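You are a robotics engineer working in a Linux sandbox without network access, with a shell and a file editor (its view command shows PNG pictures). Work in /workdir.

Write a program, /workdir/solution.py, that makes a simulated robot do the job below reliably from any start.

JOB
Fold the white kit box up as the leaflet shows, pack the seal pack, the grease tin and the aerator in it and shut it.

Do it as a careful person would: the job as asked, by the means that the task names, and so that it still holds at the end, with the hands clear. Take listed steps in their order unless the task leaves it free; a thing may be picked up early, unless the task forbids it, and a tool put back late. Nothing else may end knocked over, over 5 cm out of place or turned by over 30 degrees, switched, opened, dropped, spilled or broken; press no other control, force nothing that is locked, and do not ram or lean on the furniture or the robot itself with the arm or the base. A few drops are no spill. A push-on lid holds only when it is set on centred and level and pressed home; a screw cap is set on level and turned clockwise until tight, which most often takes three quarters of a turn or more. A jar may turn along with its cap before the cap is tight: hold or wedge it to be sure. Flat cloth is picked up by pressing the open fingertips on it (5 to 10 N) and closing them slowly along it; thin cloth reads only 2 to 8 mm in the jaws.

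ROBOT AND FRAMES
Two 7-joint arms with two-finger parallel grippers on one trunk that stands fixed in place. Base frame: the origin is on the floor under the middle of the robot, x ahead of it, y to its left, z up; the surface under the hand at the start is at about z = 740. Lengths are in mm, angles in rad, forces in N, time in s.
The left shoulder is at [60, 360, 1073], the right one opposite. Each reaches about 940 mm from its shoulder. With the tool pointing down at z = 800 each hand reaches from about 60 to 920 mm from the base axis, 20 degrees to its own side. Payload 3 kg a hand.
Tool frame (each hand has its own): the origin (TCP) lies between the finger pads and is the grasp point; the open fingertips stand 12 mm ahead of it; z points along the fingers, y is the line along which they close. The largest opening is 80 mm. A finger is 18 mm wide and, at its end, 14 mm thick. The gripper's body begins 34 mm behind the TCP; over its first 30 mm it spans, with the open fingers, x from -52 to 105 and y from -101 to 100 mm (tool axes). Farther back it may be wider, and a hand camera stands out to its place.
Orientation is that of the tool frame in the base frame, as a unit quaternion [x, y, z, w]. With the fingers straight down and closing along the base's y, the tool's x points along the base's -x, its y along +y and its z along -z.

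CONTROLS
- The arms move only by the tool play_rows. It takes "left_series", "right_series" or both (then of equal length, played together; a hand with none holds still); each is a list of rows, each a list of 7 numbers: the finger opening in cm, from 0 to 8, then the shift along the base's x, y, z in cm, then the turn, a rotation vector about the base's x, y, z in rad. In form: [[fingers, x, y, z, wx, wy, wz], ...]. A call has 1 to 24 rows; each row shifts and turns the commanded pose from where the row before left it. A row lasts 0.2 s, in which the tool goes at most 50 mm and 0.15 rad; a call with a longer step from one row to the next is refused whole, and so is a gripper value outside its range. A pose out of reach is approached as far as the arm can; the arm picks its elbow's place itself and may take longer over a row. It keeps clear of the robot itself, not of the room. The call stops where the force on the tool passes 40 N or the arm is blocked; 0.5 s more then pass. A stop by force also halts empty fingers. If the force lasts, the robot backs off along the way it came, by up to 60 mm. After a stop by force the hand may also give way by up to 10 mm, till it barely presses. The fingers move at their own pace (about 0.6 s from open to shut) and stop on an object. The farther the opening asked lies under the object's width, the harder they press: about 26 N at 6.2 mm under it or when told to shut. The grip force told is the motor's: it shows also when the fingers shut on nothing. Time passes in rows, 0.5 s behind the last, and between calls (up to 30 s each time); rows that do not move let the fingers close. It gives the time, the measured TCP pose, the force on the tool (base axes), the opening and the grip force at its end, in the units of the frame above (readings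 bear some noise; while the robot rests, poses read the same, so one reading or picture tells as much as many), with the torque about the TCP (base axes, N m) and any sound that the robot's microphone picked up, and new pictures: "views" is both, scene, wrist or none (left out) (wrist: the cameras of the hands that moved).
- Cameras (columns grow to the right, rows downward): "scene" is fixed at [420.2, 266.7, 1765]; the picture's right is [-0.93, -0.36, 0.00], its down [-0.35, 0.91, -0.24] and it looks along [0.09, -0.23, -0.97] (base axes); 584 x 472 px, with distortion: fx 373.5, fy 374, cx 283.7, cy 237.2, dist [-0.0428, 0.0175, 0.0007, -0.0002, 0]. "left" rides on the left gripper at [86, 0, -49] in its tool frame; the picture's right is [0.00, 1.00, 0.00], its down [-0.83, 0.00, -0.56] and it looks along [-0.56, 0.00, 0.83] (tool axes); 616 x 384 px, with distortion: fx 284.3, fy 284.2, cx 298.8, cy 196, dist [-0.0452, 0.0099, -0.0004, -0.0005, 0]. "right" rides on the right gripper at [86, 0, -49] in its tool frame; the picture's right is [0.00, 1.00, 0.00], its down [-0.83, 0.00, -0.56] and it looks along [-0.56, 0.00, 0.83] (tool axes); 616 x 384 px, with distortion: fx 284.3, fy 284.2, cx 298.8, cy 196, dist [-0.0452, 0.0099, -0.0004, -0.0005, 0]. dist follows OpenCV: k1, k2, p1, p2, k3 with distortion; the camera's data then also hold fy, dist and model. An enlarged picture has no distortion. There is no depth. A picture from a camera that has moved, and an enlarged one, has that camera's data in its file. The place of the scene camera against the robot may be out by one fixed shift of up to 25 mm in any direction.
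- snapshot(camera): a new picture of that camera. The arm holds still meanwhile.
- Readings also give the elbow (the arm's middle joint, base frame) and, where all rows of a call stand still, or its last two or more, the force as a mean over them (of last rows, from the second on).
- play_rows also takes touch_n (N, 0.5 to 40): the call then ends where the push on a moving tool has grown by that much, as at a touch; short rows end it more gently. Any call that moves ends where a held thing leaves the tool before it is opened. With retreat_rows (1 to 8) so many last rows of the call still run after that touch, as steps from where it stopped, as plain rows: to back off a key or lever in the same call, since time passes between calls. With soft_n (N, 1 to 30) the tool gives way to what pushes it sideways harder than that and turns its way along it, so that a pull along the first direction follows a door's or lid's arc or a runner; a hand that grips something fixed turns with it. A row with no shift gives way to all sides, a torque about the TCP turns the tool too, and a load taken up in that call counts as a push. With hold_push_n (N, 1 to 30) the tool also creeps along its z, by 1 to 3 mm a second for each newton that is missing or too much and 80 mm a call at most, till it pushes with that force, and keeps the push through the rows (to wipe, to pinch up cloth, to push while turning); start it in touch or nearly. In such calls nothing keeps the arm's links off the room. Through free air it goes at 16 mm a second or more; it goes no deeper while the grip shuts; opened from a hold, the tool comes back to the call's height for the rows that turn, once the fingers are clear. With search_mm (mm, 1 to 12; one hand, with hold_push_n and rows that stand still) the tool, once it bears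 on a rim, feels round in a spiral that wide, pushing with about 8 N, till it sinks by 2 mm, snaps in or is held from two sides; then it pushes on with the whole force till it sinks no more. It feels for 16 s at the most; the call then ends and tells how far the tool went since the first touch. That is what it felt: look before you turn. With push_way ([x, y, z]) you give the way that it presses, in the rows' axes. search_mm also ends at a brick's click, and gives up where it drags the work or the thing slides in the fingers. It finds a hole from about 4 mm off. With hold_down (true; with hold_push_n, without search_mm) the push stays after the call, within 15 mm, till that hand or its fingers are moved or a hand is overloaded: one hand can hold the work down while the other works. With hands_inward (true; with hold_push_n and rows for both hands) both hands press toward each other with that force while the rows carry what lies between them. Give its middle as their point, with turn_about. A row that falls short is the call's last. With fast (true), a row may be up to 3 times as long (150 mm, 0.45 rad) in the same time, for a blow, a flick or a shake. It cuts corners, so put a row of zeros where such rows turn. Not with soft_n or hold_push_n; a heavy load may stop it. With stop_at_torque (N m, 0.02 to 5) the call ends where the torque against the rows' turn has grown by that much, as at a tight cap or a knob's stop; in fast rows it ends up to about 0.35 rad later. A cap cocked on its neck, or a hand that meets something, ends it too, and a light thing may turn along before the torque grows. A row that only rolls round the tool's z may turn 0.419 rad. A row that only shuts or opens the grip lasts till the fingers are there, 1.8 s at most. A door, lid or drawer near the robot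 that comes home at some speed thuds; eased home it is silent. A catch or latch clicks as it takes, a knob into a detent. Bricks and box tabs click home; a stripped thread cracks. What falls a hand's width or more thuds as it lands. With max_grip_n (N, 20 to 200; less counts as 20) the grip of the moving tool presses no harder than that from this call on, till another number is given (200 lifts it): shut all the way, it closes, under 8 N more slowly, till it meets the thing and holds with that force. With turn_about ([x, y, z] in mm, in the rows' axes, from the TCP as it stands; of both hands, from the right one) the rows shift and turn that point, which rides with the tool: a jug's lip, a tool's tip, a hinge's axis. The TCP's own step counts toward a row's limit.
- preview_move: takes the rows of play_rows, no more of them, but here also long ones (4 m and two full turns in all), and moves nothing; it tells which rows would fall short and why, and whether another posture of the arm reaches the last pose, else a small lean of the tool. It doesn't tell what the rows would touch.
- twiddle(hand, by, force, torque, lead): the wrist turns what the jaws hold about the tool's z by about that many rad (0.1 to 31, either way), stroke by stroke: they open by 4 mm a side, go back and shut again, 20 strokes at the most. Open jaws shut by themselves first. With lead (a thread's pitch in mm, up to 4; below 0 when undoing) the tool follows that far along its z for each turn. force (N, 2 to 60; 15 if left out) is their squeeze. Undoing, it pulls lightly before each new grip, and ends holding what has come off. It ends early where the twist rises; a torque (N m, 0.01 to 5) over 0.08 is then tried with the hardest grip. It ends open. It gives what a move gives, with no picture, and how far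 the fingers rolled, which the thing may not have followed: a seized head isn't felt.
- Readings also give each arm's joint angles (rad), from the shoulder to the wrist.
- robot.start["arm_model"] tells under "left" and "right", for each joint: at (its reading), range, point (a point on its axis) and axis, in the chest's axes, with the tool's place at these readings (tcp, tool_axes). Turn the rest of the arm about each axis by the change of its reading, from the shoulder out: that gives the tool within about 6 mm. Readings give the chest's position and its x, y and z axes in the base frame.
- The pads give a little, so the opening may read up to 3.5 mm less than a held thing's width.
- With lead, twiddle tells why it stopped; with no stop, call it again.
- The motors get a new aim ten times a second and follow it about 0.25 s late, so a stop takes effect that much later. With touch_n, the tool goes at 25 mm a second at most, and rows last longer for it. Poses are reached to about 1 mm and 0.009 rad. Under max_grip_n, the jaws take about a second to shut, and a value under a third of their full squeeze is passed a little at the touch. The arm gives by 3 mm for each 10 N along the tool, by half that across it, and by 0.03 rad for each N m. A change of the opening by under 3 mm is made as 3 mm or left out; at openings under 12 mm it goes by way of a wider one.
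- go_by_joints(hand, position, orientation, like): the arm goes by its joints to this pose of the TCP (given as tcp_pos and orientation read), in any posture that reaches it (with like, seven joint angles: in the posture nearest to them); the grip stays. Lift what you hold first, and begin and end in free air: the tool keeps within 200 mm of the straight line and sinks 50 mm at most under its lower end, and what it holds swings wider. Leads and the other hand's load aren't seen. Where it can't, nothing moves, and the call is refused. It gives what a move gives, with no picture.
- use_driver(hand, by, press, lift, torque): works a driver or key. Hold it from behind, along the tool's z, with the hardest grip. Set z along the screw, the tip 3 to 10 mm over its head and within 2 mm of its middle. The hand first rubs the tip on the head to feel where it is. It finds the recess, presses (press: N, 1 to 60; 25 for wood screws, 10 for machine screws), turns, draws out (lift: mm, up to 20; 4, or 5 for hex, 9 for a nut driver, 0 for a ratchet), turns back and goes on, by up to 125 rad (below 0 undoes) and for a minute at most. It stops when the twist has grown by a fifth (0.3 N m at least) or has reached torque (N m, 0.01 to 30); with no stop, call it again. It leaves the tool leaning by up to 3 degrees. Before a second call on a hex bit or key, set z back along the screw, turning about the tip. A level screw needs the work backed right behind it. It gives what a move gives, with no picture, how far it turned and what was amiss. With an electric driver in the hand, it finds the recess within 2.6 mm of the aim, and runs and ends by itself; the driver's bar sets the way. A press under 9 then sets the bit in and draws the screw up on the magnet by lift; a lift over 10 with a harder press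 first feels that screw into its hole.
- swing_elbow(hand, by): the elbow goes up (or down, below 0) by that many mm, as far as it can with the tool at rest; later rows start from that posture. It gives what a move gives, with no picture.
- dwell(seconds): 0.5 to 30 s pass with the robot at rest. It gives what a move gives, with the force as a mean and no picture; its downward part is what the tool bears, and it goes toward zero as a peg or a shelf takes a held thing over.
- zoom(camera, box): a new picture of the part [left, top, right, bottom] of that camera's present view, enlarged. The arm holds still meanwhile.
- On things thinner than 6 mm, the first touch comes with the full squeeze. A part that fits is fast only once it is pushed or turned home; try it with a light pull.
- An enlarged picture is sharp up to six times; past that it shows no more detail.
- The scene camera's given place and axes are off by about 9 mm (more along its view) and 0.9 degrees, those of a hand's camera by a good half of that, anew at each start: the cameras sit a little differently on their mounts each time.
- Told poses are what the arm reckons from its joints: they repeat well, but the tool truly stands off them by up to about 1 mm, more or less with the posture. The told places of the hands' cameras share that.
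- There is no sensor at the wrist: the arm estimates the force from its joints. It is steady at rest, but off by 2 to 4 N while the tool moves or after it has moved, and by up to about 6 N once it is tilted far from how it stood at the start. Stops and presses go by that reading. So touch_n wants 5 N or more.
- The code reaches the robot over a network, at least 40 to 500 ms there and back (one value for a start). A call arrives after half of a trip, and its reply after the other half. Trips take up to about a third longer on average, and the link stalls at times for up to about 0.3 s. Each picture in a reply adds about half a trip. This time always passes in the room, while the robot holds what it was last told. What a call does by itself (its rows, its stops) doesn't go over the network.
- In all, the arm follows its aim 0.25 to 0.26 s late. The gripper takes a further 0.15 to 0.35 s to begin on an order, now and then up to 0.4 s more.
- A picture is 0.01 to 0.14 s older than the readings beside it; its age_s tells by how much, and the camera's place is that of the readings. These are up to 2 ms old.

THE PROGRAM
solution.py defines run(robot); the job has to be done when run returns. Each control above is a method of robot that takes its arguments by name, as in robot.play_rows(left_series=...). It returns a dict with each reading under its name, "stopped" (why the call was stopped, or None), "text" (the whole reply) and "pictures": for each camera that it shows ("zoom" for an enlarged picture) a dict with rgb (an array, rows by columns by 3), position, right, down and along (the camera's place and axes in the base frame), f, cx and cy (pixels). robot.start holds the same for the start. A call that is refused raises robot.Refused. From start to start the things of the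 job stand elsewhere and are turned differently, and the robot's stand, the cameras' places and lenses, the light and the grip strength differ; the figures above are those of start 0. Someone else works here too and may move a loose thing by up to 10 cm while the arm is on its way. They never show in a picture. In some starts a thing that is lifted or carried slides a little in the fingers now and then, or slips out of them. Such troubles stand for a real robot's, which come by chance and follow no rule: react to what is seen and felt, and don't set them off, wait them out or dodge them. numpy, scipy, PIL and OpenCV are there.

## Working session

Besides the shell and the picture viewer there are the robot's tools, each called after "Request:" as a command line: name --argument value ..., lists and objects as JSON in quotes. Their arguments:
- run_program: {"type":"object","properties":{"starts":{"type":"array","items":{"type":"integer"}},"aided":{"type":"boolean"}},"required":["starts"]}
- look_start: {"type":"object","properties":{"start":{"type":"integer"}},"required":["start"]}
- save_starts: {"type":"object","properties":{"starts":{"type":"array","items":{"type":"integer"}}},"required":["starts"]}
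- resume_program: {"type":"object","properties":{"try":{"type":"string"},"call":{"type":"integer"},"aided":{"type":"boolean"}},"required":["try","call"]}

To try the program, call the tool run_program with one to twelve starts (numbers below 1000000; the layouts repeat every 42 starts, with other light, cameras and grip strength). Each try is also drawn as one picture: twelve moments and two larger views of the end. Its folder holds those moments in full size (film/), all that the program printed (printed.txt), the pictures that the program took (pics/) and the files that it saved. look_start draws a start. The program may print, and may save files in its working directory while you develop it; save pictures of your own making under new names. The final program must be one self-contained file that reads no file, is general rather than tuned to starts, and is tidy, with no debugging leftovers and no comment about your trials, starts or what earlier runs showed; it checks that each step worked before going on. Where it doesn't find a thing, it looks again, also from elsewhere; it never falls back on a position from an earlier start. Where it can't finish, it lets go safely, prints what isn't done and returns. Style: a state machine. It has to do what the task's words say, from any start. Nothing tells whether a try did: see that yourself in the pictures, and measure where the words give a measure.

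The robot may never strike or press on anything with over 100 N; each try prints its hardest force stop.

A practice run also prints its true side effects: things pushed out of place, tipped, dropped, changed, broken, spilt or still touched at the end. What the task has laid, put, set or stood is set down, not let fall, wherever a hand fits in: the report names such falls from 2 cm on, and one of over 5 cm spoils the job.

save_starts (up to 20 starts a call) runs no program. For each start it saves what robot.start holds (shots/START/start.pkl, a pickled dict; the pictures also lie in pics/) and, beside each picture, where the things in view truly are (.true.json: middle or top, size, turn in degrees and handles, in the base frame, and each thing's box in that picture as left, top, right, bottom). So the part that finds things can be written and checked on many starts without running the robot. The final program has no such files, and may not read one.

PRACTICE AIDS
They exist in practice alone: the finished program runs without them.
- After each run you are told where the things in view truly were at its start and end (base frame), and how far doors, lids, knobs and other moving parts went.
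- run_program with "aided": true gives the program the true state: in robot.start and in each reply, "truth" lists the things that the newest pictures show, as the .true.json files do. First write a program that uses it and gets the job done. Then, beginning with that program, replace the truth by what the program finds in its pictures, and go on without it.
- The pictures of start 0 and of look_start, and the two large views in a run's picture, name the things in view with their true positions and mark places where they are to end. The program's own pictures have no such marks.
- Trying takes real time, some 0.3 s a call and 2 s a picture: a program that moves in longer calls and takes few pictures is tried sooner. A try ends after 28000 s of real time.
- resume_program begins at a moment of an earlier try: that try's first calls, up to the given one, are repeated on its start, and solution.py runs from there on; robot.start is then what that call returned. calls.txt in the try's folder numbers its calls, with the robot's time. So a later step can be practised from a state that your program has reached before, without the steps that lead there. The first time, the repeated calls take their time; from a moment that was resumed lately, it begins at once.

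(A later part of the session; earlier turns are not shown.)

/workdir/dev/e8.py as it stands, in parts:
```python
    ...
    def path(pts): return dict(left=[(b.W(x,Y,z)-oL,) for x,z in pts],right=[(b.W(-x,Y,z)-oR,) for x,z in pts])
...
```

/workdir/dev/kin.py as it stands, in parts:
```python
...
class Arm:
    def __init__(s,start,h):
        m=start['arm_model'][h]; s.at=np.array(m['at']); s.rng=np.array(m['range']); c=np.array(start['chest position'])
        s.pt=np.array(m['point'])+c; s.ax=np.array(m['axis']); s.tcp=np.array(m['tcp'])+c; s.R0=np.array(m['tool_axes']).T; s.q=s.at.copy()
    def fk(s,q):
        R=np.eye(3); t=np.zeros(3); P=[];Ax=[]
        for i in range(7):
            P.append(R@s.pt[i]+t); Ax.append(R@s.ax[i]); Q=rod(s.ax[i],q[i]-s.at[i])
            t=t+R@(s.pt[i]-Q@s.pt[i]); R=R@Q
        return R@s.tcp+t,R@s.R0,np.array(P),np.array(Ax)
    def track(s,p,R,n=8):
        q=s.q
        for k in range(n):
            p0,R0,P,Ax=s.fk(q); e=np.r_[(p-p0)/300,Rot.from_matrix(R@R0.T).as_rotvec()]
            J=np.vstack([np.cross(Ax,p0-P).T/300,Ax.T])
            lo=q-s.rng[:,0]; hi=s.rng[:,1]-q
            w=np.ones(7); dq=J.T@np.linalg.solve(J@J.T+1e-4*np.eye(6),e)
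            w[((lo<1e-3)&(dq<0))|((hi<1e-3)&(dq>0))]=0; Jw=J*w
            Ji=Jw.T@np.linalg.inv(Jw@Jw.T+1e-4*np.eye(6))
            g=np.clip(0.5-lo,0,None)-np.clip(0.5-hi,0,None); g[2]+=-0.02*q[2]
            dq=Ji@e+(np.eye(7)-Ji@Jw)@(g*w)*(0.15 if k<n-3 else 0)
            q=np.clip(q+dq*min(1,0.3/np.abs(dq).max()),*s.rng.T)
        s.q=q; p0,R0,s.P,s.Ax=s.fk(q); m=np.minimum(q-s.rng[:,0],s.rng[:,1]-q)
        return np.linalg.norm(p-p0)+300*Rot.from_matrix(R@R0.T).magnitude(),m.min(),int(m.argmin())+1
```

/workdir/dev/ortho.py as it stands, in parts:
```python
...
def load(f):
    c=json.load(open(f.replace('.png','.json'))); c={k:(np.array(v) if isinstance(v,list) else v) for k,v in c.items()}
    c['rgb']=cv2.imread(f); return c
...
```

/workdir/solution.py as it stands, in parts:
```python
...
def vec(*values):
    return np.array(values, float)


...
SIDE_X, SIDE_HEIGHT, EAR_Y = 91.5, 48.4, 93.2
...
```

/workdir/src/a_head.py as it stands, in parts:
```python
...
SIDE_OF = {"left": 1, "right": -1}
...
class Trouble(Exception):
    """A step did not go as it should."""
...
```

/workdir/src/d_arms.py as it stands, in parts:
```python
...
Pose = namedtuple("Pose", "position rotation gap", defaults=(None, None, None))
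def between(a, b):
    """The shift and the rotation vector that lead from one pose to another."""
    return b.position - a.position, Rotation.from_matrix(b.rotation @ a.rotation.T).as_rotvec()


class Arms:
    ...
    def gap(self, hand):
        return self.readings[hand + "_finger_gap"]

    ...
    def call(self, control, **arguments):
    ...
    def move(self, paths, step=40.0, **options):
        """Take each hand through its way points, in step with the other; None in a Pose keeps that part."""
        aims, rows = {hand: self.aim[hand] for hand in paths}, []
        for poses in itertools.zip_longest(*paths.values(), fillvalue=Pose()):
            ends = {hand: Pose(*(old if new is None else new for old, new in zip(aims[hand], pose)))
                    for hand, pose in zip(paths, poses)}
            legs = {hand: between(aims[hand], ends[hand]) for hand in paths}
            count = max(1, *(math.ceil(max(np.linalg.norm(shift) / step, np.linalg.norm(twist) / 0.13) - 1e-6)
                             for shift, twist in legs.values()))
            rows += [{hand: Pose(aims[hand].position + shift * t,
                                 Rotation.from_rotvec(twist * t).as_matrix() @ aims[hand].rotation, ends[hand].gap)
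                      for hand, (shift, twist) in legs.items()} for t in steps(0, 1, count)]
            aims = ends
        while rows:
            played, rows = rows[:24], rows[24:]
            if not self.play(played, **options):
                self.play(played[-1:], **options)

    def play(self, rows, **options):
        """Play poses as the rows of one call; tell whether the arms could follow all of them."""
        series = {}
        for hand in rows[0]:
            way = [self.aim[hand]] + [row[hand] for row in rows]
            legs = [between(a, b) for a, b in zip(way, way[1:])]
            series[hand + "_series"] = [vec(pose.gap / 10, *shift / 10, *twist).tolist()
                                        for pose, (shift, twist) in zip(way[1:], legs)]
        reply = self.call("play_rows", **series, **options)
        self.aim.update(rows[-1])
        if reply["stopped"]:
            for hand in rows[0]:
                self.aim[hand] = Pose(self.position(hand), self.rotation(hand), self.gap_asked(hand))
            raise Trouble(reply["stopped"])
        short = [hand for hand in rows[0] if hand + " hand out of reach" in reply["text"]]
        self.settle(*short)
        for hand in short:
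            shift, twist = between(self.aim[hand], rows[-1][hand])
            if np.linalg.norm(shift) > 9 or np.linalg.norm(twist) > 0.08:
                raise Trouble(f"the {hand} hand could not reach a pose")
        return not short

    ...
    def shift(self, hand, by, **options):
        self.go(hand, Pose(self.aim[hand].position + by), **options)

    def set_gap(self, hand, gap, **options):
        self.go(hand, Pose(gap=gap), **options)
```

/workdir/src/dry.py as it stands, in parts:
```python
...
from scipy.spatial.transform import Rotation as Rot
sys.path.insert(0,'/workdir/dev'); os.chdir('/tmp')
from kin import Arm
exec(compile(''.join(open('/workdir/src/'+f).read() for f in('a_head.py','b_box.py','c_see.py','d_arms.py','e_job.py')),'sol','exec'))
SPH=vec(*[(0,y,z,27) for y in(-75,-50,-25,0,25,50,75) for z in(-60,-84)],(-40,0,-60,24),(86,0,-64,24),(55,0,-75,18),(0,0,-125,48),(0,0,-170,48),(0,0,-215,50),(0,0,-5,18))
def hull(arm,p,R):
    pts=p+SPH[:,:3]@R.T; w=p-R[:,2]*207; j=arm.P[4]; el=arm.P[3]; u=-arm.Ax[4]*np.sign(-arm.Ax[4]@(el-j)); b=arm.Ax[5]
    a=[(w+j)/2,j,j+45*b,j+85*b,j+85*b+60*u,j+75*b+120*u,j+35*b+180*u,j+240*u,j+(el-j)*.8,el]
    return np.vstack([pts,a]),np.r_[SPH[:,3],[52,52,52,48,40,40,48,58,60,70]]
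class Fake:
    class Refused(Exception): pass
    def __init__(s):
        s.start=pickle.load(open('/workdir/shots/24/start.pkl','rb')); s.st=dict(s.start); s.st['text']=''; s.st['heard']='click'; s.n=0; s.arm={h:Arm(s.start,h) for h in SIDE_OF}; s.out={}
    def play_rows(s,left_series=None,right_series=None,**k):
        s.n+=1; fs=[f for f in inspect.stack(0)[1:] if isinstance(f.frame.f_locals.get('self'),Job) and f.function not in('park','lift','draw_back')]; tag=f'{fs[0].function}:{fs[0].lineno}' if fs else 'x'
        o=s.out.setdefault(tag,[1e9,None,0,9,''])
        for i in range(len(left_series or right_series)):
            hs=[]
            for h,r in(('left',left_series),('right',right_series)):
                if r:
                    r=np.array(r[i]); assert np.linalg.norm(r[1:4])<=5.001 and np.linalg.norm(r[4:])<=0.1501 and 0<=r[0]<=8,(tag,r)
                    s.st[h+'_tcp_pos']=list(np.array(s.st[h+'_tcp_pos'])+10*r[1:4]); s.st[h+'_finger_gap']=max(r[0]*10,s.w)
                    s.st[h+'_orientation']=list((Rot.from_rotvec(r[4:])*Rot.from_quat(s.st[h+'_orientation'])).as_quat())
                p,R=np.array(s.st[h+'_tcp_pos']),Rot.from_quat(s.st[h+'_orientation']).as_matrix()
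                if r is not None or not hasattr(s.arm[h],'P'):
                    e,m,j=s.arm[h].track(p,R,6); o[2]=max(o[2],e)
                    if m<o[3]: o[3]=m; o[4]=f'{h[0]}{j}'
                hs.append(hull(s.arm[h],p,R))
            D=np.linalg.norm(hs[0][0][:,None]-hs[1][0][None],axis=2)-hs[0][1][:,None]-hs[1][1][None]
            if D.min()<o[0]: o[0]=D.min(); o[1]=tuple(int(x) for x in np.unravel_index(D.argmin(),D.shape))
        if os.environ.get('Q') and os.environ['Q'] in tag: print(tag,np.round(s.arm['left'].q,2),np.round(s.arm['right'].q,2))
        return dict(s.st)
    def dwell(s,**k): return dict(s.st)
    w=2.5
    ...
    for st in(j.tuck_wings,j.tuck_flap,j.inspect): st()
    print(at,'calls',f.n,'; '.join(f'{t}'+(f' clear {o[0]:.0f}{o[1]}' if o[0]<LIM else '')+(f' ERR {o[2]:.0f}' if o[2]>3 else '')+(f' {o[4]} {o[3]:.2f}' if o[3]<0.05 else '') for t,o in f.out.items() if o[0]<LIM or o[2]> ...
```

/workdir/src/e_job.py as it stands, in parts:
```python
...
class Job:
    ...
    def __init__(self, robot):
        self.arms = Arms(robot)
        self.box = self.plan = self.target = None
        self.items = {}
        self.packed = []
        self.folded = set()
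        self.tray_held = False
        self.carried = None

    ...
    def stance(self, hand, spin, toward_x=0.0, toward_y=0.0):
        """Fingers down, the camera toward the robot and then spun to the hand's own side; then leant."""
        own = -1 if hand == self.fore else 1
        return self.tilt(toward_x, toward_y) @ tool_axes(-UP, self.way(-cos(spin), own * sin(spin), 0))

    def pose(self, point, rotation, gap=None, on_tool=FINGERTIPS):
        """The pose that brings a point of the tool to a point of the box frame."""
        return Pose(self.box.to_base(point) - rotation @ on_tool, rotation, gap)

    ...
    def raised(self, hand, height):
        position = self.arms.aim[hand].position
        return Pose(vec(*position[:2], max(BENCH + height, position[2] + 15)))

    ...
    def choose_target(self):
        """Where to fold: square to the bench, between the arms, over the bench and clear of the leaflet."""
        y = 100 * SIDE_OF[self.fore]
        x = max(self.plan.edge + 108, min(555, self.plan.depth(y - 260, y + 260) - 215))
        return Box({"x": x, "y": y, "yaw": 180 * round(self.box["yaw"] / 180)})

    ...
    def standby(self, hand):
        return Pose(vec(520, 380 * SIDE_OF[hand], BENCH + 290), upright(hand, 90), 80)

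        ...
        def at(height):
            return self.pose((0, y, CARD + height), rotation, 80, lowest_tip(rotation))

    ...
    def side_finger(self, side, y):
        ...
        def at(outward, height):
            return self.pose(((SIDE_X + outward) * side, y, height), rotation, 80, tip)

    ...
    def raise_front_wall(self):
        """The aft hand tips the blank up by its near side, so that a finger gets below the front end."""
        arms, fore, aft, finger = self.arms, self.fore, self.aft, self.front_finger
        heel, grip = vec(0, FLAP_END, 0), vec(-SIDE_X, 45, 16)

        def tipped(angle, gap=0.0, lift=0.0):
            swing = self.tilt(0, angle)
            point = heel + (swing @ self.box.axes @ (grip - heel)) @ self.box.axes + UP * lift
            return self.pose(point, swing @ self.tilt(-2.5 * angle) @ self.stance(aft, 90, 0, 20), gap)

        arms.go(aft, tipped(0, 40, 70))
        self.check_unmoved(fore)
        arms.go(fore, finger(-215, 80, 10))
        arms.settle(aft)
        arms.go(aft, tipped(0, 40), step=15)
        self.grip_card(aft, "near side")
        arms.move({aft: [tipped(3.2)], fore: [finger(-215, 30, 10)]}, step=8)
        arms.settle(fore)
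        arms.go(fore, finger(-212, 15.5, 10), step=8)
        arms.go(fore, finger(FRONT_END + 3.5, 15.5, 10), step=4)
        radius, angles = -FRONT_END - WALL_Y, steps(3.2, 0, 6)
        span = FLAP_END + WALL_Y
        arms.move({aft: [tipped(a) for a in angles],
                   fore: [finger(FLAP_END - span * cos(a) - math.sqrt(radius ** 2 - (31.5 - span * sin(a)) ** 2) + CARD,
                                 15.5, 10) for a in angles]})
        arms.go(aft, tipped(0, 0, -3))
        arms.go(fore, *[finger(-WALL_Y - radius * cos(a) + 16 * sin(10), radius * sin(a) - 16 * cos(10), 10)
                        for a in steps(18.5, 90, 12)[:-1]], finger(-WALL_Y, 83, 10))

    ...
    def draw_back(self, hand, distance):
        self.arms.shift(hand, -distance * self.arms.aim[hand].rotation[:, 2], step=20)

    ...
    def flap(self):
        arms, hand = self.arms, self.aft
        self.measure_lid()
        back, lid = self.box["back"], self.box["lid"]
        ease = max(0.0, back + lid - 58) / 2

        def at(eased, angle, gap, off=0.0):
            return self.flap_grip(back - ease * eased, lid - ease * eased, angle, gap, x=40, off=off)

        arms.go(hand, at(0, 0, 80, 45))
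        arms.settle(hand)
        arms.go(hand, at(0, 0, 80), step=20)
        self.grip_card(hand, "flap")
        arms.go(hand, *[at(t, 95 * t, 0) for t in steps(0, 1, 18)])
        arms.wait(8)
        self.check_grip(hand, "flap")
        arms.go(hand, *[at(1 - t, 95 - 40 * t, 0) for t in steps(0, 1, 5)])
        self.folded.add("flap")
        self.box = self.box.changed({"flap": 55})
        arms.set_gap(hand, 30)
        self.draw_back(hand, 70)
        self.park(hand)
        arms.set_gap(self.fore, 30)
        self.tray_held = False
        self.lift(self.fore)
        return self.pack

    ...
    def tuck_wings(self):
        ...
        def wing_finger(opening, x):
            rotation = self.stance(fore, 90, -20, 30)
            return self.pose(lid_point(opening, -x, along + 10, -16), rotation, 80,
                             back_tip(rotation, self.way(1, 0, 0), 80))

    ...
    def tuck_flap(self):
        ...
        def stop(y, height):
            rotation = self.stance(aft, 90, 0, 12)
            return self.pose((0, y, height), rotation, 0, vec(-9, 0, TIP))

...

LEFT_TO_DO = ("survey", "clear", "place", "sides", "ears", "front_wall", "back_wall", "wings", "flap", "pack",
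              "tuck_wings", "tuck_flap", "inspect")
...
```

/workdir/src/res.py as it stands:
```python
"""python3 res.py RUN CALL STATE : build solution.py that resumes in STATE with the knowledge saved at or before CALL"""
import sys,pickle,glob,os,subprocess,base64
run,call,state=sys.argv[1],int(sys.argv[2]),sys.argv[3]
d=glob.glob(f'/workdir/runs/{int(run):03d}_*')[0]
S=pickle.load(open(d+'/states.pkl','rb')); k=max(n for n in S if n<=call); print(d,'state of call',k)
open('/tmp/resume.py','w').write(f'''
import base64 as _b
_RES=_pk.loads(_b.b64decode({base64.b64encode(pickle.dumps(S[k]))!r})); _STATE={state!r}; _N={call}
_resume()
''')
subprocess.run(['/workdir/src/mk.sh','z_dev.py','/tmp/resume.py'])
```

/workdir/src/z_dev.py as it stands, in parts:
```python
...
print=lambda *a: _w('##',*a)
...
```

```bash
cd /workdir && python3 lg.py 1 -s front_wall,back_wall
```

```text
== 064_start24
>> front_wall at 154 clock 309.8
155 park<front_wall:664 F[0 0 1]g79.6 A[1 -1 2]
= LOCATE x=561.6 y=96.0 yaw=177.0 side+=82.4 side-=84.7 sup 266 0.67 err [0.5 1.9] -0.0
158 raise_front_wall<front_wall:985 F[0 0 1]g79.6 A[1 2 2]g40.0
160 raise_front_wall<front_wall:987 F[1 0 2]g49.7 A[1 3 3]g40.0
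161 raise_front_wall<front_wall:989 F[1 0 1]g49.7 A[0 2 1]g40.0
162 grip_card<raise_front_wall:667 F[1 0 1]g49.7 A[0 2 1]g2.8 rs=90
163 raise_front_wall<front_wall:991 F[0 0 1]g49.7 A[-1 2 1]g2.8 box@563,94,759/177/4 bw=1 rs=80
164 raise_front_wall<front_wall:993 F[1 0 1]g49.7 A[-1 2 1]g2.8
165 raise_front_wall<front_wall:994 F[1 -4 0]g49.2 A[-1 5 0]g2.8
166 raise_front_wall<front_wall:997 F[1 -5 0]g49.0 A[-2 6 4]g2.8 box@562,93,742/177/0 iw=6 wt=7 fw=11 rs=90
167 raise_front_wall<front_wall:1000 F[1 -4 0]g49.0 A[-4 7 8]g2.8
168 raise_front_wall<front_wall:1001 F[-1 -3 3]g49.5 A[-1 4 7]g2.8 rfe=89 fw=83 lfe=88 ls=80
169 roll_inner_wall<front_wall:1019 F[0 -7 1]g49.0 A[-2 6 8]g2.8 iw=11 wt=14 fw=91 lfe=92
170 roll_inner_wall<front_wall:1019 F[1 -6 3]g49.0 A[-4 7 10]g2.8 rfe=98 iw=12 wt=42 lfe=97
171 roll_inner_wall<front_wall:1019 F[1 -6 8]g49.0 A[-2 8 7]g2.8 rfe=106 iw=25 wt=60 lfe=99 ls=84
172 roll_inner_wall<front_wall:1019 F[-1 1 4]g49.7 A[-1 7 6]g2.8 rfe=90 iw=43 wt=76 lfe=94 ls=88
173 roll_inner_wall<front_wall:1019 F[0 1 4]g29.0 A[-3 6 9]g2.8 iw=51 wt=97 lfe=90 ls=90
174 roll_inner_wall<front_wall:1022 F[-1 3 3]g24.4 A[-3 3 9]g2.8 iw=59
175 roll_inner_wall<front_wall:1023 F[-1 2 4]g24.4 A[-4 3 10]g2.8
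176 roll_inner_wall<front_wall:1022 F[0 4 -1]g22.8 A[-3 3 9]g2.8 iw=62 fw=89
177 roll_inner_wall<front_wall:1023 F[-1 4 -1]g22.5 A[-2 2 8]g2.8
178 roll_inner_wall<front_wall:1022 F[0 5 -1]g20.9 A[-1 2 7]g2.8 box@561,96,742/177/0 iw=70 wt=91
179 roll_inner_wall<front_wall:1023 F[0 5 -1]g20.7 A[-1 2 6]g2.8
180 roll_inner_wall<front_wall:1022 F[-1 4 -2]g18.4 A[-1 1 6]g2.8 iw=80 wt=84
181 roll_inner_wall<front_wall:1023 F[0 4 -2]g18.4 A[-1 1 6]g2.8
182 roll_inner_wall<front_wall:1022 F[0 2 -3]g15.0 A[-1 1 7]g2.8 iw=95 wt=75 ls=88
183 roll_inner_wall<front_wall:1023 F[0 2 -2]g14.7 A[-1 1 6]g2.8
184 roll_inner_wall<front_wall:1022 F[0 4 -5]g9.2 A[-1 2 7]g2.8 iw=108 wt=72
185 roll_inner_wall<front_wall:1023 F[0 4 -5]g9.2 A[0 1 6]g2.8
186 roll_inner_wall<front_wall:1022 F[-1 2 -2]g9.2 A[0 2 7]g2.8
187 roll_inner_wall<front_wall:1023 F[0 3 -4]g9.2 A[0 2 7]g2.8
188 roll_inner_wall<front_wall:1024 F[-3 0 7]g9.2 A[0 0 3]g2.8
189 roll_inner_wall<front_wall:1025 F[1 -1 1]g26.2 A[-1 2 6]g2.8 iw=104 wt=75
190 front_wall:955 F[0 -1 1]g26.2 A[-1 3 2]g29.9
191 lift<front_wall:653 F[0 -1 0]g26.2 A[-1 1 2]g29.9
192 park<front_wall:664 F[0 0 0]g26.2 A[-1 -1 2] lid=0
193 front_wall:959 F[-1 -2 2]g0.0 A[-1 -1 2]
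194 front_wall:961 F[-3 -2 15]g0.0 A[-1 -1 2] iw=98 wt=81 !heard: click, click
195 lift<front_wall:653 F[0 -1 0]g0.0 A[-1 -1 2]
>> back_wall at 195 clock 379.1
196 park<hold_tray:664 F[1 0 0] A[1 0 2]
= LOCATE x=561.2 y=97.3 yaw=177.0 side+=90.0 side-=90.0 sup 243 0.62 err [-0.1 2.3] 0.0
199 hold_tray<back_wall:1038 F[0 0 1]g40.0 A[0 -1 1]
201 hold_tray<back_wall:1041 F[0 -1 1]g40.0 A[0 0 1]
202 grip_card<hold_tray:667 F[-1 -1 1]g2.8 A[0 -1 1]
203 back_wall:1056 F[0 -1 1]g2.8 A[1 8 2]
204 back_wall:1058 F[1 1 1]g2.8 A[1 7 2] box@561,102,779/176/22 lid=-2 bw=-3
205 back_wall:1059 F[1 1 1]g2.8 A[-1 9 4]
206 grip_card<back_wall:667 F[1 1 1]g2.8 A[-1 8 3]g2.8
207 back_wall:1062 F[-2 0 12]g2.8 A[0 1 1]g2.8 box@562,93,742/176/0 lid=9 flap=-2 bw=14
208 back_wall:1065 F[1 0 13]g2.8 A[-2 1 -2]g2.8 box@564,95,745/177/2 lid=15 flap=-9 rbe=89 bw=86 !right hand out of reach, approached as far as the arm can: row 14 (row 14: the arm would meet the other arm; short by 5.0 mm and 0.0 rad)
209 back_wall:1065 F[1 -1 13]g2.8 A[-2 1 -2]g2.8 !right hand out of reach, approached as far as the arm can: row 1 (row 1: the arm would meet the other arm; short by 5.0 mm and 0.017 rad)
210 back_wall:1066 F[1 -1 12]g2.8 A[-2 1 -2]g2.8
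211 back_wall:1067 F[1 -1 13]g2.8 A[-3 1 -2]g2.8 !right hand out of reach, approached as far as the arm can: row 1 (row 1: the arm would meet the other arm; short by 6.0 mm and 0.017 rad)
## back_wall: the right hand could not reach a pose
212 let_go:1352 F[0 -1 1]g24.8 A[-2 0 2]g24.8 box@556,186,741/-180/0 lid=14 flap=0 bw=65 lbe=87
213 let_go:1358 F[0 0 1]g24.8 A[-2 -1 0]g79.8 lid=7 rbe=86 bw=33 lbe=83
214 draw_back<let_go:1077 F[0 0 0]g24.8 A[0 -1 0]g79.8
215 let_go:1357 F[0 0 1]g24.8 A[-2 0 0]g79.8
216 let_go:1358 F[0 0 1] A[-2 -1 2]g79.8
## Not done: back_wall, wings, flap, pack, tuck_wings, tuck_flap, inspect
```

```bash
cd /workdir/src && cat > qq.py <<'E'
import sys,pickle,glob,numpy as np
sys.path.insert(0,'/workdir/dev'); from kin import Arm
st=pickle.load(open('/workdir/shots/24/start.pkl','rb'))
src=open('/workdir/src/dry.py').read(); vec=lambda *a: np.array(a,float)
exec(src[src.index('SPH='):src.index('class Fake')])
A=[Arm(st,h) for h in('left','right')]; lim=float(sys.argv[1])
for run in sys.argv[2:]:
  out={}
  for l in open(glob.glob(f'/workdir/runs/{int(run):03d}_*')[0]+'/q.txt'):
    n,tag,qs,meet=eval(l); hs=[]; m=[]
    for a,q in zip(A,qs):
        q=np.array(q); p,R,a.P,a.Ax=a.fk(q); hs.append(hull(a,p,R)); m.append(np.minimum(q-a.rng[:,0],a.rng[:,1]-q))
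    D=np.linalg.norm(hs[0][0][:,None]-hs[1][0][None],axis=2)-hs[0][1][:,None]-hs[1][1][None]; m=np.array(m)
    if D.min()<lim or meet or m.min()<0.12:
        o=(D.min(),f"{n} {tag} {D.min():.0f} {tuple(int(x) for x in np.unravel_index(D.argmin(),D.shape))} q3 {qs[0][2]:.2f} {qs[1][2]:.2f}"+(' MEET' if meet else '')+(f" lim {'lr'[m.argmin()//7]}{m.argmin()%7+1} {m.min():.2f}" if m.min()<0.12 else ''))
        out[tag,meet]=min(out.get((tag,meet),o),o)
  print('; '.join(o[1] for o in out.values()))
E
python3 qq.py 45 64 | tr ';' '\n'; python3 - <<'E'
import numpy as np
L=[eval(l) for l in open('/workdir/runs/064_start24/q.txt')]
for n,tag,qs,m in L[::9]: print(n,tag[:22],np.round(qs[0],2),np.round(qs[1],2))
E
```

```text
71 break_crease<<genexpr>:881 43 (14, 0) q3 0.28 0.45
 79 break_crease<<genexpr>:884 41 (14, 0) q3 0.30 0.45
 82 break_crease<<genexpr>:886 43 (0, 14) q3 0.30 0.45
 87 fold_over<sides:906 22 (14, 14) q3 0.34 0.45
 104 fold_over<sides:910 40 (17, 24) q3 0.46 0.45
 144 twist_ear<ears:933 39 (18, 24) q3 0.35 0.41
 145 twist_ear<ears:935 38 (19, 24) q3 0.30 0.41
 146 grip_card<twist_ear:667 38 (19, 24) q3 0.31 0.41
 173 roll_inner_wall<front_wall:1019 3 (0, 14) q3 -0.17 0.42
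 174 roll_inner_wall<front_wall:1022 6 (0, 14) q3 -0.18 0.42
 188 roll_inner_wall<front_wall:1024 11 (0, 14) q3 -0.18 0.41
 189 roll_inner_wall<front_wall:1025 13 (0, 14) q3 -0.17 0.41
 190 front_wall:955 14 (0, 14) q3 -0.17 0.41
 191 lift<front_wall:653 12 (0, 14) q3 -0.26 0.46
 208 back_wall:1065 31 (19, 12) q3 0.21 0.42 MEET
 211 back_wall:1067 32 (19, 12) q3 0.21 0.42 MEET
 212 let_go:1352 33 (19, 12) q3 0.21 0.42
1 survey:716 [ 0.16 -0.3   0.04  2.21  0.05  1.44  0.18] [ 0.12 -0.3   0.07  2.21  0.06  1.44  0.17]
21 pick<clear:1215 [ 0.09  0.87  0.1   1.51 -0.11  0.77 -1.99] [-0.05 -0.22  0.01  2.43  0.    0.93 -1.62]
32 place:814 [ 0.32  0.48  0.2   2.02 -0.14  0.66 -1.04] [ 0.12  0.28  0.14  2.34 -0.08  0.52 -1.18]
45 place:820 [ 0.26  0.57  0.12  2.24 -0.18  0.35 -1.05] [ 0.3   0.58  0.1   2.21 -0.16  0.36 -1.03]
59 park<sides:664 [ 0.01  0.05  0.13  2.33 -0.01  0.76 -1.45] [ 0.08  0.04  0.18  2.35 -0.    0.75 -1.28]
71 break_crease<<genexpr> [ 0.23  0.9   0.28  1.64  0.17  0.56 -1.35] [ 0.07  0.68  0.45  2.16  0.56  0.2  -1.69]
80 break_crease<<genexpr> [ 0.21  0.86  0.3   1.7   0.17  0.55 -1.34] [ 0.07  0.68  0.45  2.16  0.56  0.2  -1.7 ]
91 press_with<sides:677 [ 0.18  0.65  0.33  1.88  0.2   0.57 -1.33] [ 0.06  0.68  0.45  2.17  0.56  0.2  -1.7 ]
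101 fold_over<sides:904 [ 0.21  0.58  0.46  2.42  0.27 -0.02 -1.29] [ 0.06  0.68  0.45  2.17  0.57  0.19 -1.69]
116 hold_down<ears:837 [-0.22  0.07  0.36  2.32 -0.04  0.76 -1.45] [-0.08  0.52  0.39  2.31  0.8   0.29 -2.03]
126 twist_ear<ears:943 [ 0.32  0.57 -0.03  2.09  0.04  0.48  0.11] [-0.09  0.58  0.4   2.29  0.8   0.26 -2.05]
136 twist_ear<ears:933 [ 0.39  0.83  0.26  1.5  -0.26  0.85 -0.87] [-0.09  0.58  0.4   2.29  0.8   0.26 -2.06]
146 grip_card<twist_ear:66 [ 0.44  0.58  0.31  2.13 -0.35  0.48 -0.6 ] [-0.09  0.58  0.4   2.29  0.8   0.26 -2.06]
158 raise_front_wall<front [ 0.14  0.07  0.    2.32  0.    0.76 -1.48] [ 0.34  0.46  0.44  2.27  0.28  0.22 -1.08]
168 raise_front_wall<front [ 0.3   0.25 -0.03  2.49  0.48  0.4  -0.22] [ 0.34  0.66  0.42  2.22  0.25  0.07 -1.1 ]
180 roll_inner_wall<front_ [ 0.57  0.45 -0.16  2.41  0.3   0.3   0.09] [ 0.33  0.66  0.44  2.22  0.24  0.07 -1.11]
193 front_wall:959 [ 0.58  0.42 -0.23  2.26  0.21  0.48  0.12] [ 0.01  0.03  0.25  2.37 -0.    0.74 -1.26]
205 back_wall:1059 [-0.06  0.36  0.48  2.45  1.29  0.47 -2.46] [-0.27  0.3   0.18  2.4   1.36  1.25 -1.1 ]
215 let_go:1357 [ 0.38 -0.18  0.09  2.47  0.37  0.78 -1.42] [-0.06 -0.21  0.02  2.41 -0.01  0.94 -1.6 ]
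```

```bash
cd /workdir/src && sed -i 's/g\[2\]+=-0.02\*q\[2\]/g[2]+=0.15*(0.3-q[2])/' ../dev/kin.py && sed -i 's/\[52,52,52,48,40,40,48,58,60,70\]\]/[52,52,52,48,40,40,48,58,60,70]]+np.r_[np.zeros(17),[28]*3,0,[28]*10]/' dry.py && for x in -25 10 40; do sed -i -E "s/(def flap_grip\(self, back, lid, flap, gap, x=)[-0-9.]+/\1$x/" e_job.py; python3 dry.py 22 563,96,177; done; python3 dry.py 22 530,50,180  530,80,180 500,100,180 620,80,180
```

```text
(563.0, 96.0, 177.0) calls 215 break_crease:878 clear -26(17, 24); break_crease:881 clear -8(18, 24); break_crease:884 clear -8(18, 24); break_crease:886 clear -10(18, 24); break_crease:894 clear -9(18, 24); fold_over:902 clear -2(17, 24); fold_over:904 clear -1(17, 24); fold_over:906 clear -13(17, 24); fold_over:910 clear -19(17, 24); let_up:842 clear 11(17, 24); twist_ear:933 clear -17(18, 24); twist_ear:935 clear -16(19, 24); grip_card:667 clear -16(19, 24); twist_ear:937 clear -19(19, 24); twist_ear:940 clear 10(19, 24); twist_ear:943 clear 10(19, 24); twist_ear:944 clear 11(1, 24); roll_inner_wall:1019 clear 4(0, 14); roll_inner_wall:1022 clear 6(0, 14); roll_inner_wall:1024 clear 12(0, 14); roll_inner_wall:1025 clear 13(0, 14); front_wall:955 clear 13(0, 14); front_wall:956 clear 13(0, 14); front_wall:957 clear 12(1, 14); back_wall:1065 clear 6(19, 12); back_wall:1067 clear -16(19, 12); back_wall:1070 clear 2(19, 12); twist_wing:1108 r7 0.00; flap:1132 clear -44(19, 24); flap:1135 clear -28(19, 24); tuck_wings:1297 clear -33(24, 25); tuck_wings:1299 clear -24(24, 25); tuck_flap:1317 clear 21(24, 25); tuck_flap:1323 clear 3(0, 17); tuck_flap:1324 clear 6(0, 17)
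(563.0, 96.0, 177.0) calls 215 break_crease:878 clear -26(17, 24); break_crease:881 clear -8(18, 24); break_crease:884 clear -8(18, 24); break_crease:886 clear -10(18, 24); break_crease:894 clear -9(18, 24); fold_over:902 clear -2(17, 24); fold_over:904 clear -1(17, 24); fold_over:906 clear -13(17, 24); fold_over:910 clear -19(17, 24); let_up:842 clear 11(17, 24); twist_ear:933 clear -17(18, 24); twist_ear:935 clear -16(19, 24); grip_card:667 clear -16(19, 24); twist_ear:937 clear -19(19, 24); twist_ear:940 clear 10(19, 24); twist_ear:943 clear 10(19, 24); twist_ear:944 clear 11(1, 24); roll_inner_wall:1019 clear 4(0, 14); roll_inner_wall:1022 clear 6(0, 14); roll_inner_wall:1024 clear 12(0, 14); roll_inner_wall:1025 clear 13(0, 14); front_wall:955 clear 13(0, 14); front_wall:956 clear 13(0, 14); front_wall:957 clear 12(1, 14); back_wall:1067 clear 12(19, 12); twist_wing:1108 r7 0.00; flap:1132 clear -44(19, 24); flap:1135 clear -28(19, 24); tuck_wings:1297 clear -33(24, 25); tuck_wings:1299 clear -24(24, 25); tuck_flap:1317 clear 21(24, 25); tuck_flap:1323 clear 3(0, 17); tuck_flap:1324 clear 6(0, 17)
(563.0, 96.0, 177.0) calls 215 break_crease:878 clear -26(17, 24); break_crease:881 clear -8(18, 24); break_crease:884 clear -8(18, 24); break_crease:886 clear -10(18, 24); break_crease:894 clear -9(18, 24); fold_over:902 clear -2(17, 24); fold_over:904 clear -1(17, 24); fold_over:906 clear -13(17, 24); fold_over:910 clear -19(17, 24); let_up:842 clear 11(17, 24); twist_ear:933 clear -17(18, 24); twist_ear:935 clear -16(19, 24); grip_card:667 clear -16(19, 24); twist_ear:937 clear -19(19, 24); twist_ear:940 clear 10(19, 24); twist_ear:943 clear 10(19, 24); twist_ear:944 clear 11(1, 24); roll_inner_wall:1019 clear 4(0, 14); roll_inner_wall:1022 clear 6(0, 14); roll_inner_wall:1024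 clear 12(0, 14); roll_inner_wall:1025 clear 13(0, 14); front_wall:955 clear 13(0, 14); front_wall:956 clear 13(0, 14); front_wall:957 clear 12(1, 14); twist_wing:1108 r7 0.00; flap:1132 clear -44(19, 24); flap:1135 clear -28(19, 24); tuck_wings:1297 clear -33(24, 25); tuck_wings:1299 clear -24(24, 25); tuck_flap:1317 clear 21(24, 25); tuck_flap:1323 clear 3(0, 17); tuck_flap:1324 clear 6(0, 17)
(530.0, 50.0, 180.0) calls 215 press_with:677 clear 12(17, 24); break_crease:878 clear -43(17, 24); break_crease:881 clear -12(18, 24); break_crease:884 clear -14(18, 24); break_crease:886 clear -18(18, 24); break_crease:894 clear -15(18, 24); fold_over:902 clear -5(18, 24); fold_over:904 clear -5(18, 24); fold_over:906 clear -29(17, 24); fold_over:910 clear -37(17, 24); let_up:842 clear -7(17, 24); twist_ear:933 clear -15(18, 24); twist_ear:935 clear -9(19, 24); grip_card:667 clear -9(19, 24); twist_ear:937 clear -14(19, 24); twist_ear:940 clear 10(19, 24); twist_ear:943 clear 10(19, 24); twist_ear:944 clear 11(18, 24); roll_inner_wall:1019 clear 4(0, 14); roll_inner_wall:1022 clear 6(0, 14); roll_inner_wall:1024 clear 12(0, 14); roll_inner_wall:1025 clear 13(0, 14); front_wall:955 clear 13(0, 14); front_wall:956 clear 13(0, 14); front_wall:957 clear 12(1, 14); twist_wing:1106 r4 0.03; twist_wing:1108 r7 0.03; flap:1132 clear -37(19, 24); flap:1135 clear -22(19, 24); tuck_wings:1297 clear -31(24, 25); tuck_wings:1299 clear -23(24, 25); tuck_flap:1317 clear 19(24, 25); tuck_flap:1323 clear 3(0, 17); tuck_flap:1324 clear 6(0, 17)
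(530.0, 80.0, 180.0) calls 215 break_crease:878 clear -38(17, 24); break_crease:881 clear -13(18, 24); break_crease:884 clear -14(18, 24); break_crease:886 clear -17(18, 24); break_crease:894 clear -15(18, 24); fold_over:902 clear -6(18, 24); fold_over:904 clear -5(18, 24); fold_over:906 clear -25(17, 24); fold_over:910 clear -33(17, 24); let_up:842 clear -3(17, 24); twist_ear:933 clear -16(18, 24); twist_ear:935 clear -12(19, 24); grip_card:667 clear -12(19, 24); twist_ear:937 clear -16(19, 24); twist_ear:940 clear 9(19, 24); twist_ear:943 clear 9(19, 24); twist_ear:944 clear 10(18, 24); roll_inner_wall:1019 clear 4(0, 14); roll_inner_wall:1022 clear 6(0, 14); roll_inner_wall:1024 clear 12(0, 14); roll_inner_wall:1025 clear 13(0, 14); front_wall:955 clear 13(0, 14); front_wall:956 clear 13(0, 14); front_wall:957 clear 12(1, 14); twist_wing:1108 r7 0.01; flap:1132 clear -38(19, 24); flap:1135 clear -23(19, 24); tuck_wings:1297 clear -35(24, 25); tuck_wings:1299 clear -26(24, 25); tuck_flap:1317 clear 18(24, 25); tuck_flap:1323 clear 3(0, 17); tuck_flap:1324 clear 6(0, 17)
(500.0, 100.0, 180.0) calls 215 press_with:677 clear 19(17, 24); break_crease:878 clear -39(17, 24); break_crease:881 clear -12(18, 24); break_crease:884 clear -15(18, 24); break_crease:886 clear -18(18, 24); break_crease:894 clear -16(18, 24); fold_over:902 clear -6(18, 24); fold_over:904 clear -5(18, 24); fold_over:906 clear -27(17, 24); fold_over:910 clear -35(17, 24); let_up:842 clear -5(17, 24); twist_ear:933 clear -13(18, 24); twist_ear:935 clear -6(19, 24); grip_card:667 clear -6(19, 24); twist_ear:937 clear -12(19, 24); twist_ear:940 clear 11(19, 24); twist_ear:943 clear 11(19, 24); twist_ear:944 clear 12(18, 24); roll_inner_wall:1019 clear 4(0, 14); roll_inner_wall:1022 clear 6(0, 14); roll_inner_wall:1024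 clear 12(0, 14); roll_inner_wall:1025 clear 13(0, 14); front_wall:955 clear 13(0, 14); front_wall:956 clear 13(0, 14); front_wall:957 clear 12(1, 14); back_wall:1065 clear 21(28, 24); back_wall:1067 clear 5(28, 24); twist_wing:1106 r4 0.00; twist_wing:1108 r7 0.00; flap:1132 clear -32(19, 24); flap:1135 clear -16(19, 24); tuck_wings:1289 l4 0.00; tuck_flap:1323 clear 3(0, 17); tuck_flap:1324 clear 6(0, 17)
(620.0, 80.0, 180.0) calls 215 break_crease:878 clear -21(17, 24); break_crease:881 clear -5(17, 24); break_crease:884 clear -4(18, 24); break_crease:886 clear -6(17, 24); break_crease:894 clear -7(17, 24); fold_over:902 clear 1(17, 24); fold_over:904 clear 2(17, 24); fold_over:906 clear -8(17, 24); fold_over:910 clear -13(17, 24); let_up:842 clear 16(17, 24); twist_ear:933 clear -14(18, 24); twist_ear:935 clear -15(19, 24); grip_card:667 clear -15(19, 24); twist_ear:937 clear -16(19, 24); twist_ear:940 clear 19(19, 24); twist_ear:943 clear 19(19, 24); twist_ear:944 clear 14(1, 24); roll_inner_wall:1019 clear 4(0, 14); roll_inner_wall:1022 clear 6(0, 14); roll_inner_wall:1024 clear 12(0, 14); roll_inner_wall:1025 clear 13(0, 14); front_wall:955 clear 13(0, 14); front_wall:956 clear 13(0, 14); front_wall:957 clear 12(1, 14); twist_wing:1108 r7 0.00; flap:1132 clear -73(19, 24); flap:1135 clear -58(19, 24); tuck_wings:1297 clear -33(24, 25); tuck_wings:1299 clear -25(24, 25); tuck_flap:1317 clear 10(24, 26); tuck_flap:1323 clear 3(0, 17); tuck_flap:1324 clear 6(0, 17)
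```

```bash
cd /workdir/src && sed -i 's/+np.r_\[np.zeros(17),\[28\]\*3,0,\[28\]\*10\]//' dry.py && python3 - <<'E'
p='dry.py'; s=open(p).read()
s=s.replace("            if D.min()<o[0]:","            D=D-np.maximum(MG[:,None],MG[None])\n            if D.min()<o[0]:")
s=s.replace("class Fake:","class Fake:\n    global MG; MG=np.r_[np.full(17,-8),[28]*3,0,[28]*10]")
s=s.replace("    print(at,'calls'","""    out={}
    for t,o in f.out.items():
        k=t.split(':')[0]; p=out.setdefault(k,[1e9,None,0,9,'']); 
        if o[0]<p[0]: p[:2]=o[0],f'{t[-4:]}{o[1]}'.replace(' ','')
        p[2]=max(p[2],o[2])
        if o[3]<p[3]: p[3:]=o[3:]
    f.out=out
    print(at,'calls'""").replace("f' clear {o[0]:.0f}{o[1]}'","f' {o[0]:.0f}@{o[1]}'")
open(p,'w').write(s)
p='../dev/kin.py'; s=open(p).read()
s=s.replace("0.15*(0.3-q[2])","0.15*(s.q3-q[2])").replace("s.q=s.at.copy()","s.q=s.at.copy(); s.q3=float(__import__('os').environ.get('Q3'+h[0],0.3))")
open(p,'w').write(s)
E
for q in "0.3 0.3" "0.3 0.8" "0.8 0.3" "0.3 1.2" "0.3 -0.2"; do set -- $q; echo "q3 $q"; Q3l=$1 Q3r=$2 python3 dry.py 20 550,80,180; done
```

```text
q3 0.3 0.3
(550.0, 80.0, 180.0) calls 215 break_crease -17@:878(14,24); fold_over -14@:910(14,24); let_up 9@:842(14,24); twist_ear 9@:937(19,24); grip_card 13@:667(19,24); front_wall 18@:955(1,17); roll_inner_wall 8@1019(1,17); twist_wing r7 0.01; flap -16@1132(19,24); tuck_wings -6@1297(24,25); tuck_flap 3@1323(0,17)
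q3 0.3 0.8
(550.0, 80.0, 180.0) calls 215 break_crease 4@:878(14,24); fold_over 18@:910(14,24); front_wall 18@:955(1,17); roll_inner_wall 8@1019(1,17); twist_wing r7 0.00; flap -7@1132(19,24); tuck_wings -9@1297(24,24); tuck_flap 3@1323(0,17)
q3 0.8 0.3
(550.0, 80.0, 180.0) calls 215 break_crease -17@:878(14,24); fold_over -14@:910(14,24); let_up 9@:842(14,24); twist_ear 9@:937(19,24); grip_card 13@:667(19,24); front_wall 18@:955(1,17); roll_inner_wall 8@1019(1,17); twist_wing r7 0.01; flap -16@1132(19,24); tuck_flap 3@1323(0,17)
q3 0.3 1.2
(550.0, 80.0, 180.0) calls 215 front_wall 18@:955(1,17); roll_inner_wall 8@1019(1,17); flap 1@1132(19,24); tuck_wings -0@1297(24,24); tuck_flap 3@1323(0,17)
q3 0.3 -0.2
(550.0, 80.0, 180.0) calls 215 press_with 6@:677(1,24); break_crease -21@:878(14,24); fold_over -12@:910(17,24); let_up 6@:842(14,24); twist_ear 15@:933(13,24); front_wall 18@:955(1,17); roll_inner_wall 8@1019(1,17); flap -28@1132(19,24); tuck_wings -11@1297(25,26); tuck_flap 3@1323(0,17)
```

```bash
cd /workdir/src && python3 - <<'E'
p='e_job.py'; s=open(p).read()
s=s.replace("return self.pose(((SIDE_X + outward) * side, y, height), rotation, 80, tip)","return self.pose(((SIDE_X + outward) * side, y - 1.3 * max(0, height - 36), height), rotation, 80, tip)")
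s=s.replace("ease = max(0.0, back + lid - 58) / 2","ease = max(0.0, back + lid - 46) / 2")
s=s.replace("angle, gap, x=40, off=off)","angle, gap, x=50, off=off)")
s=s.replace("gap, x=40, pitch=0.0","gap, x=30, pitch=0.0")
s=s.replace("rotation = self.stance(aft, 90, 0, 12)","rotation = self.stance(aft, 90, 0, 22)")
s=s.replace("vec(-SIDE_X, 45, 16)","vec(-SIDE_X, 53, 16)")
open(p,'w').write(s)
E
grep -n "def flap_grip" e_job.py; python3 dry.py 20 550,80,180 550,50,180 500,80,180 620,80,180 550,-80,0; sed -n 1290,1300p ../solution.py
```

```text
488:    def flap_grip(self, back, lid, flap, gap, x=30, pitch=0.0, off=0.0, pull=0.0):
(550.0, 80.0, 180.0) calls 215 break_crease 13@:886(18,24); fold_over 7@:906(17,24); twist_ear 9@:937(19,24); grip_card 13@:667(19,24); roll_inner_wall 16@1019(1,17); twist_wing r7 0.01; tuck_wings -6@1297(24,25)
(550.0, 50.0, 180.0) calls 215 break_crease 10@:886(18,24); fold_over 2@:906(17,24); twist_ear 11@:937(19,24); grip_card 15@:667(19,24); roll_inner_wall 16@1019(1,17); twist_wing r7 0.00; tuck_wings -3@1297(24,25)
(500.0, 80.0, 180.0) calls 215 break_crease 11@:886(18,24); fold_over -2@:906(17,24); twist_ear 15@:933(13,24); roll_inner_wall 16@1019(1,17); twist_wing r7 0.00; tuck_wings l4 0.04; tuck_flap 17@1319(1,24)
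(620.0, 80.0, 180.0) calls 215 fold_over 20@:906(17,24); twist_ear 12@:937(19,24); grip_card 13@:667(19,24); roll_inner_wall 16@1019(1,17); twist_wing r7 0.00; flap 14@1132(19,24); tuck_wings -5@1297(24,25)
(550.0, -80.0, 0.0) calls 216 roll_inner_wall 16@1019(17,13); twist_wing l7 0.01
                self.pose((-190, -60, 170), self.stance(fore, 90, -10)), wing_finger(wide, 125))
        arms.settle(*SIDE_OF)
        idle = self.felt(fore)
        arms.move({aft: [lid_finger(lid_point(wide, 3.5, along, 1.4))], fore: [wing_finger(wide, 81)]}, step=4)
        for openings in np.split(steps(wide, shut, 18), 3):
            if abs(self.felt(fore) - idle)[0] > 22:
                raise Trouble("the wings do not go in between the side walls")
            arms.move({aft: [lid_finger(lid_point(a, 3.5, along, 1.4), min(45, a)) for a in openings],
                       fore: [wing_finger(a, 81) for a in openings]})
        arms.move({aft: [lid_finger(lid_point(shut, 30, along, 1.4), shut)], fore: [wing_finger(shut, 115)]}, step=8)
        self.box = self.box.changed({"back": 87, "lid": 93 - shut, ("wing", NEAR): 88, ("wing", FAR): 88})
```

```bash
cd /workdir/src && python3 - <<'E'
p='d_arms.py'; s=open(p).read()
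old=s[s.index('        while rows:\n'):s.index('    def play(')]
new='''        retries = 2
        while rows:
            played, rows = rows[:24], rows[24:]
            if self.play(played, **options) or self.miss(played[-1]) < 1.5:
                continue
            if retries:
                retries -= 1
                self.spread_elbows()
                rows = played[np.argmin([self.miss(row) for row in played]):] + rows
            elif self.miss(played[-1]) > 9:
                raise Trouble("a pose was out of reach")

    def miss(self, row):
        """How far the hands are from these poses; a turn counts as the way of a point 100 mm out."""
        legs = [between(self.aim[hand], pose) for hand, pose in row.items()]
        return max(np.linalg.norm(shift) + 100 * np.linalg.norm(twist) for shift, twist in legs)

    def spread_elbows(self):
        """Lower the elbows that lean outward, which takes the forearms further apart."""
        for hand in SIDE_OF:
            if self.readings[hand + "_joint angles"][2] > 0.05:
                self.call("swing_elbow", hand=hand, by=-45)

'''
s=s.replace(old,new)
old=s[s.index('        for hand in short:'):s.index('        return not short')]
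s=s.replace(old,'')
open(p,'w').write(s)
p='e_job.py'; s=open(p).read()
s=s.replace("rotation = self.stance(fore, 90, -20, 30)","rotation = self.stance(fore, 90, -20, min(30, opening - 12))")
old=s[s.index("        self.tray_held = False\n        arms.move({hand: [Pose(gap=max"):s.index("LEFT_TO_DO = (")]
new='''        order = (self.aft, self.fore) if self.box else tuple(SIDE_OF)
        for hand in order:
            wide = 80 if self.tray_held and hand == self.aft else min(80, arms.gap(hand) + 22)
            arms.set_gap(hand, max(arms.aim[hand].gap, wide), max_grip_n=200)
            self.draw_back(hand, 60)
        self.tray_held = False
        for hand in order:
            arms.shift(hand, vec(0, 50 * SIDE_OF[hand], 30))
        arms.move({hand: [self.raised(hand, 270), self.standby(hand)] for hand in order})


'''
s=s.replace(old,new)
open(p,'w').write(s)
E
python3 dry.py 20 550,80,180 500,80,180 620,80,180; sed -i 's/y = 100 \* SIDE_OF\[self.fore\]/y = 85 * SIDE_OF[self.fore]/' e_job.py; python3 res.py 64 195 back_wall
```

```text
(550.0, 80.0, 180.0) calls 215 break_crease 13@:900(18,24); fold_over 7@:920(17,24); twist_ear 9@:951(19,24); grip_card 13@:681(19,24); roll_inner_wall 16@1033(1,17); twist_wing r7 0.01; tuck_wings 9@1311(24,24)
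(500.0, 80.0, 180.0) calls 215 break_crease 11@:900(18,24); fold_over -2@:920(17,24); twist_ear 15@:947(13,24); roll_inner_wall 16@1033(1,17); twist_wing r7 0.00; tuck_wings l4 0.04; tuck_flap 17@1333(1,24)
(620.0, 80.0, 180.0) calls 215 fold_over 20@:920(17,24); twist_ear 12@:951(19,24); grip_card 13@:681(19,24); roll_inner_wall 16@1033(1,17); twist_wing r7 0.00; flap 14@1146(19,24)
/workdir/runs/064_start24 state of call 195
```

Request:
resume_program --try "064_start24" --call 195 --aided true

```text
start 24: the program ran to its end; ended at 714 s after 153 calls; force stops 0; side effects: none; picture: runs/065_start24/film.png
truly, at the start (base frame, mm): white kit box middle [580.0, 10.0, 741.0], turned 176.0 degrees; seal pack middle [757.0, 238.0, 750.0], turned 52.0 degrees; white kit box inside top [580.0, 8.0, 743.0], turned 176.0 degrees; grease tin middle [816.0, 340.0, 750.0], turned -145.0 degrees; aerator middle [653.0, -572.0, 749.0], turned 133.0 degrees; white kit box left lid wing middle [667.0, -237.0, 741.0], turned to 0.0 degrees (shut 90.0, open 0.0); white kit box lid middle [561.0, -226.0, 741.0], turned to 0.0 degrees (shut 90.0, open 0.0); white kit box inner wall middle [594.0, 184.0, 741.0], turned to 0.0 degrees (shut 90.0, open 0.0); white kit box wall top middle [591.0, 157.0, 741.0], turned to -0.0 degrees (shut 90.0, open 0.0); white kit box lid flap middle [553.0, -336.0, 741.0], turned to 0.0 degrees (shut 90.0, open 0.0); white kit box front wall middle [589.0, 130.0, 741.0], turned to -0.0 degrees (shut 90.0, open 0.0); white kit box back wall middle [570.0, -111.0, 741.0], turned to -0.0 degrees (shut 90.0, open 0.0); white kit box right front ear middle [474.0, 141.0, 741.0], turned to -0.0 degrees (shut 90.0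, open 0.0); white kit box left back ear middle [686.0, -119.0, 741.0], turned to 0.0 degrees (shut 90.0, open 0.0); white kit box right lid wing middle [456.0, -221.0, 741.0], turned to 0.0 degrees (shut 90.0, open 0.0); white kit box left front ear middle [705.0, 123.0, 741.0], turned to -0.0 degrees (shut 90.0, open 0.0)
truly, at the end (base frame, mm): white kit box wall top middle [563.0, 200.0, 790.0], turned to 82.0 degrees (shut 90.0, open 0.0); white kit box front wall middle [563.0, 203.0, 766.0], turned to 89.5 degrees (shut 90.0, open 0.0); white kit box inner wall middle [563.0, 196.0, 767.0], turned to 97.0 degrees (shut 90.0, open 0.0); white kit box lid flap middle [563.0, 192.0, 768.0], turned to 88.3 degrees (shut 90.0, open 0.0); white kit box back wall middle [557.0, 9.0, 766.0], turned to 89.0 degrees (shut 90.0, open 0.0); white kit box lid middle [560.0, 101.0, 789.0], turned to 91.7 degrees (shut 90.0, open 0.0); white kit box right lid wing middle [472.0, 106.0, 770.0], turned to 87.8 degrees (shut 90.0, open 0.0); white kit box left side middle [652.0, 103.0, 766.0], turned to 89.2 degrees (shut 90.0, open 0.0); white kit box right side middle [468.0, 109.0, 766.0], turned to 89.9 degrees (shut 90.0, open 0.0); leaflet middle [919.0, -201.0, 873.0], turned -96.0 degrees
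truly, parts that move: white kit box left lid wing turns from 90 (shut) to 0 (open) degrees: 0 at the start, 0 to 103.4 on the way, 87.7 at the end; white kit box lid turns from 90 (shut) to 0 (open) degrees: 0 at the start, -1.6 to 91.7 on the way, 91.7 at the end; white kit box inner wall turns from 90 (shut) to 0 (open) degrees: 0 at the start, 0 to 107.7 on the way, 97 at the end; white kit box wall top turns from 90 (shut) to 0 (open) degrees: -0 at the start, -0 to 97.5 on the way, 82 at the end; white kit box lid flap turns from 90 (shut) to 0 (open) degrees: 0 at the start, -9.8 to 107.9 on the way, 88.3 at the end; white kit box front wall turns from 90 (shut) to 0 (open) degrees: -0 at the start, -0 to 91.2 on the way, 89.5 at the end; white kit box back wall turns from 90 (shut) to 0 (open) degrees: -0 at the start, -2.9 to 90.5 on the way, 89 at the end; white kit box right front ear turns from 90 (shut) to 0 (open) degrees: -0 at the start, -9.7 to 134.1 on the way, 89.6 at the end
```

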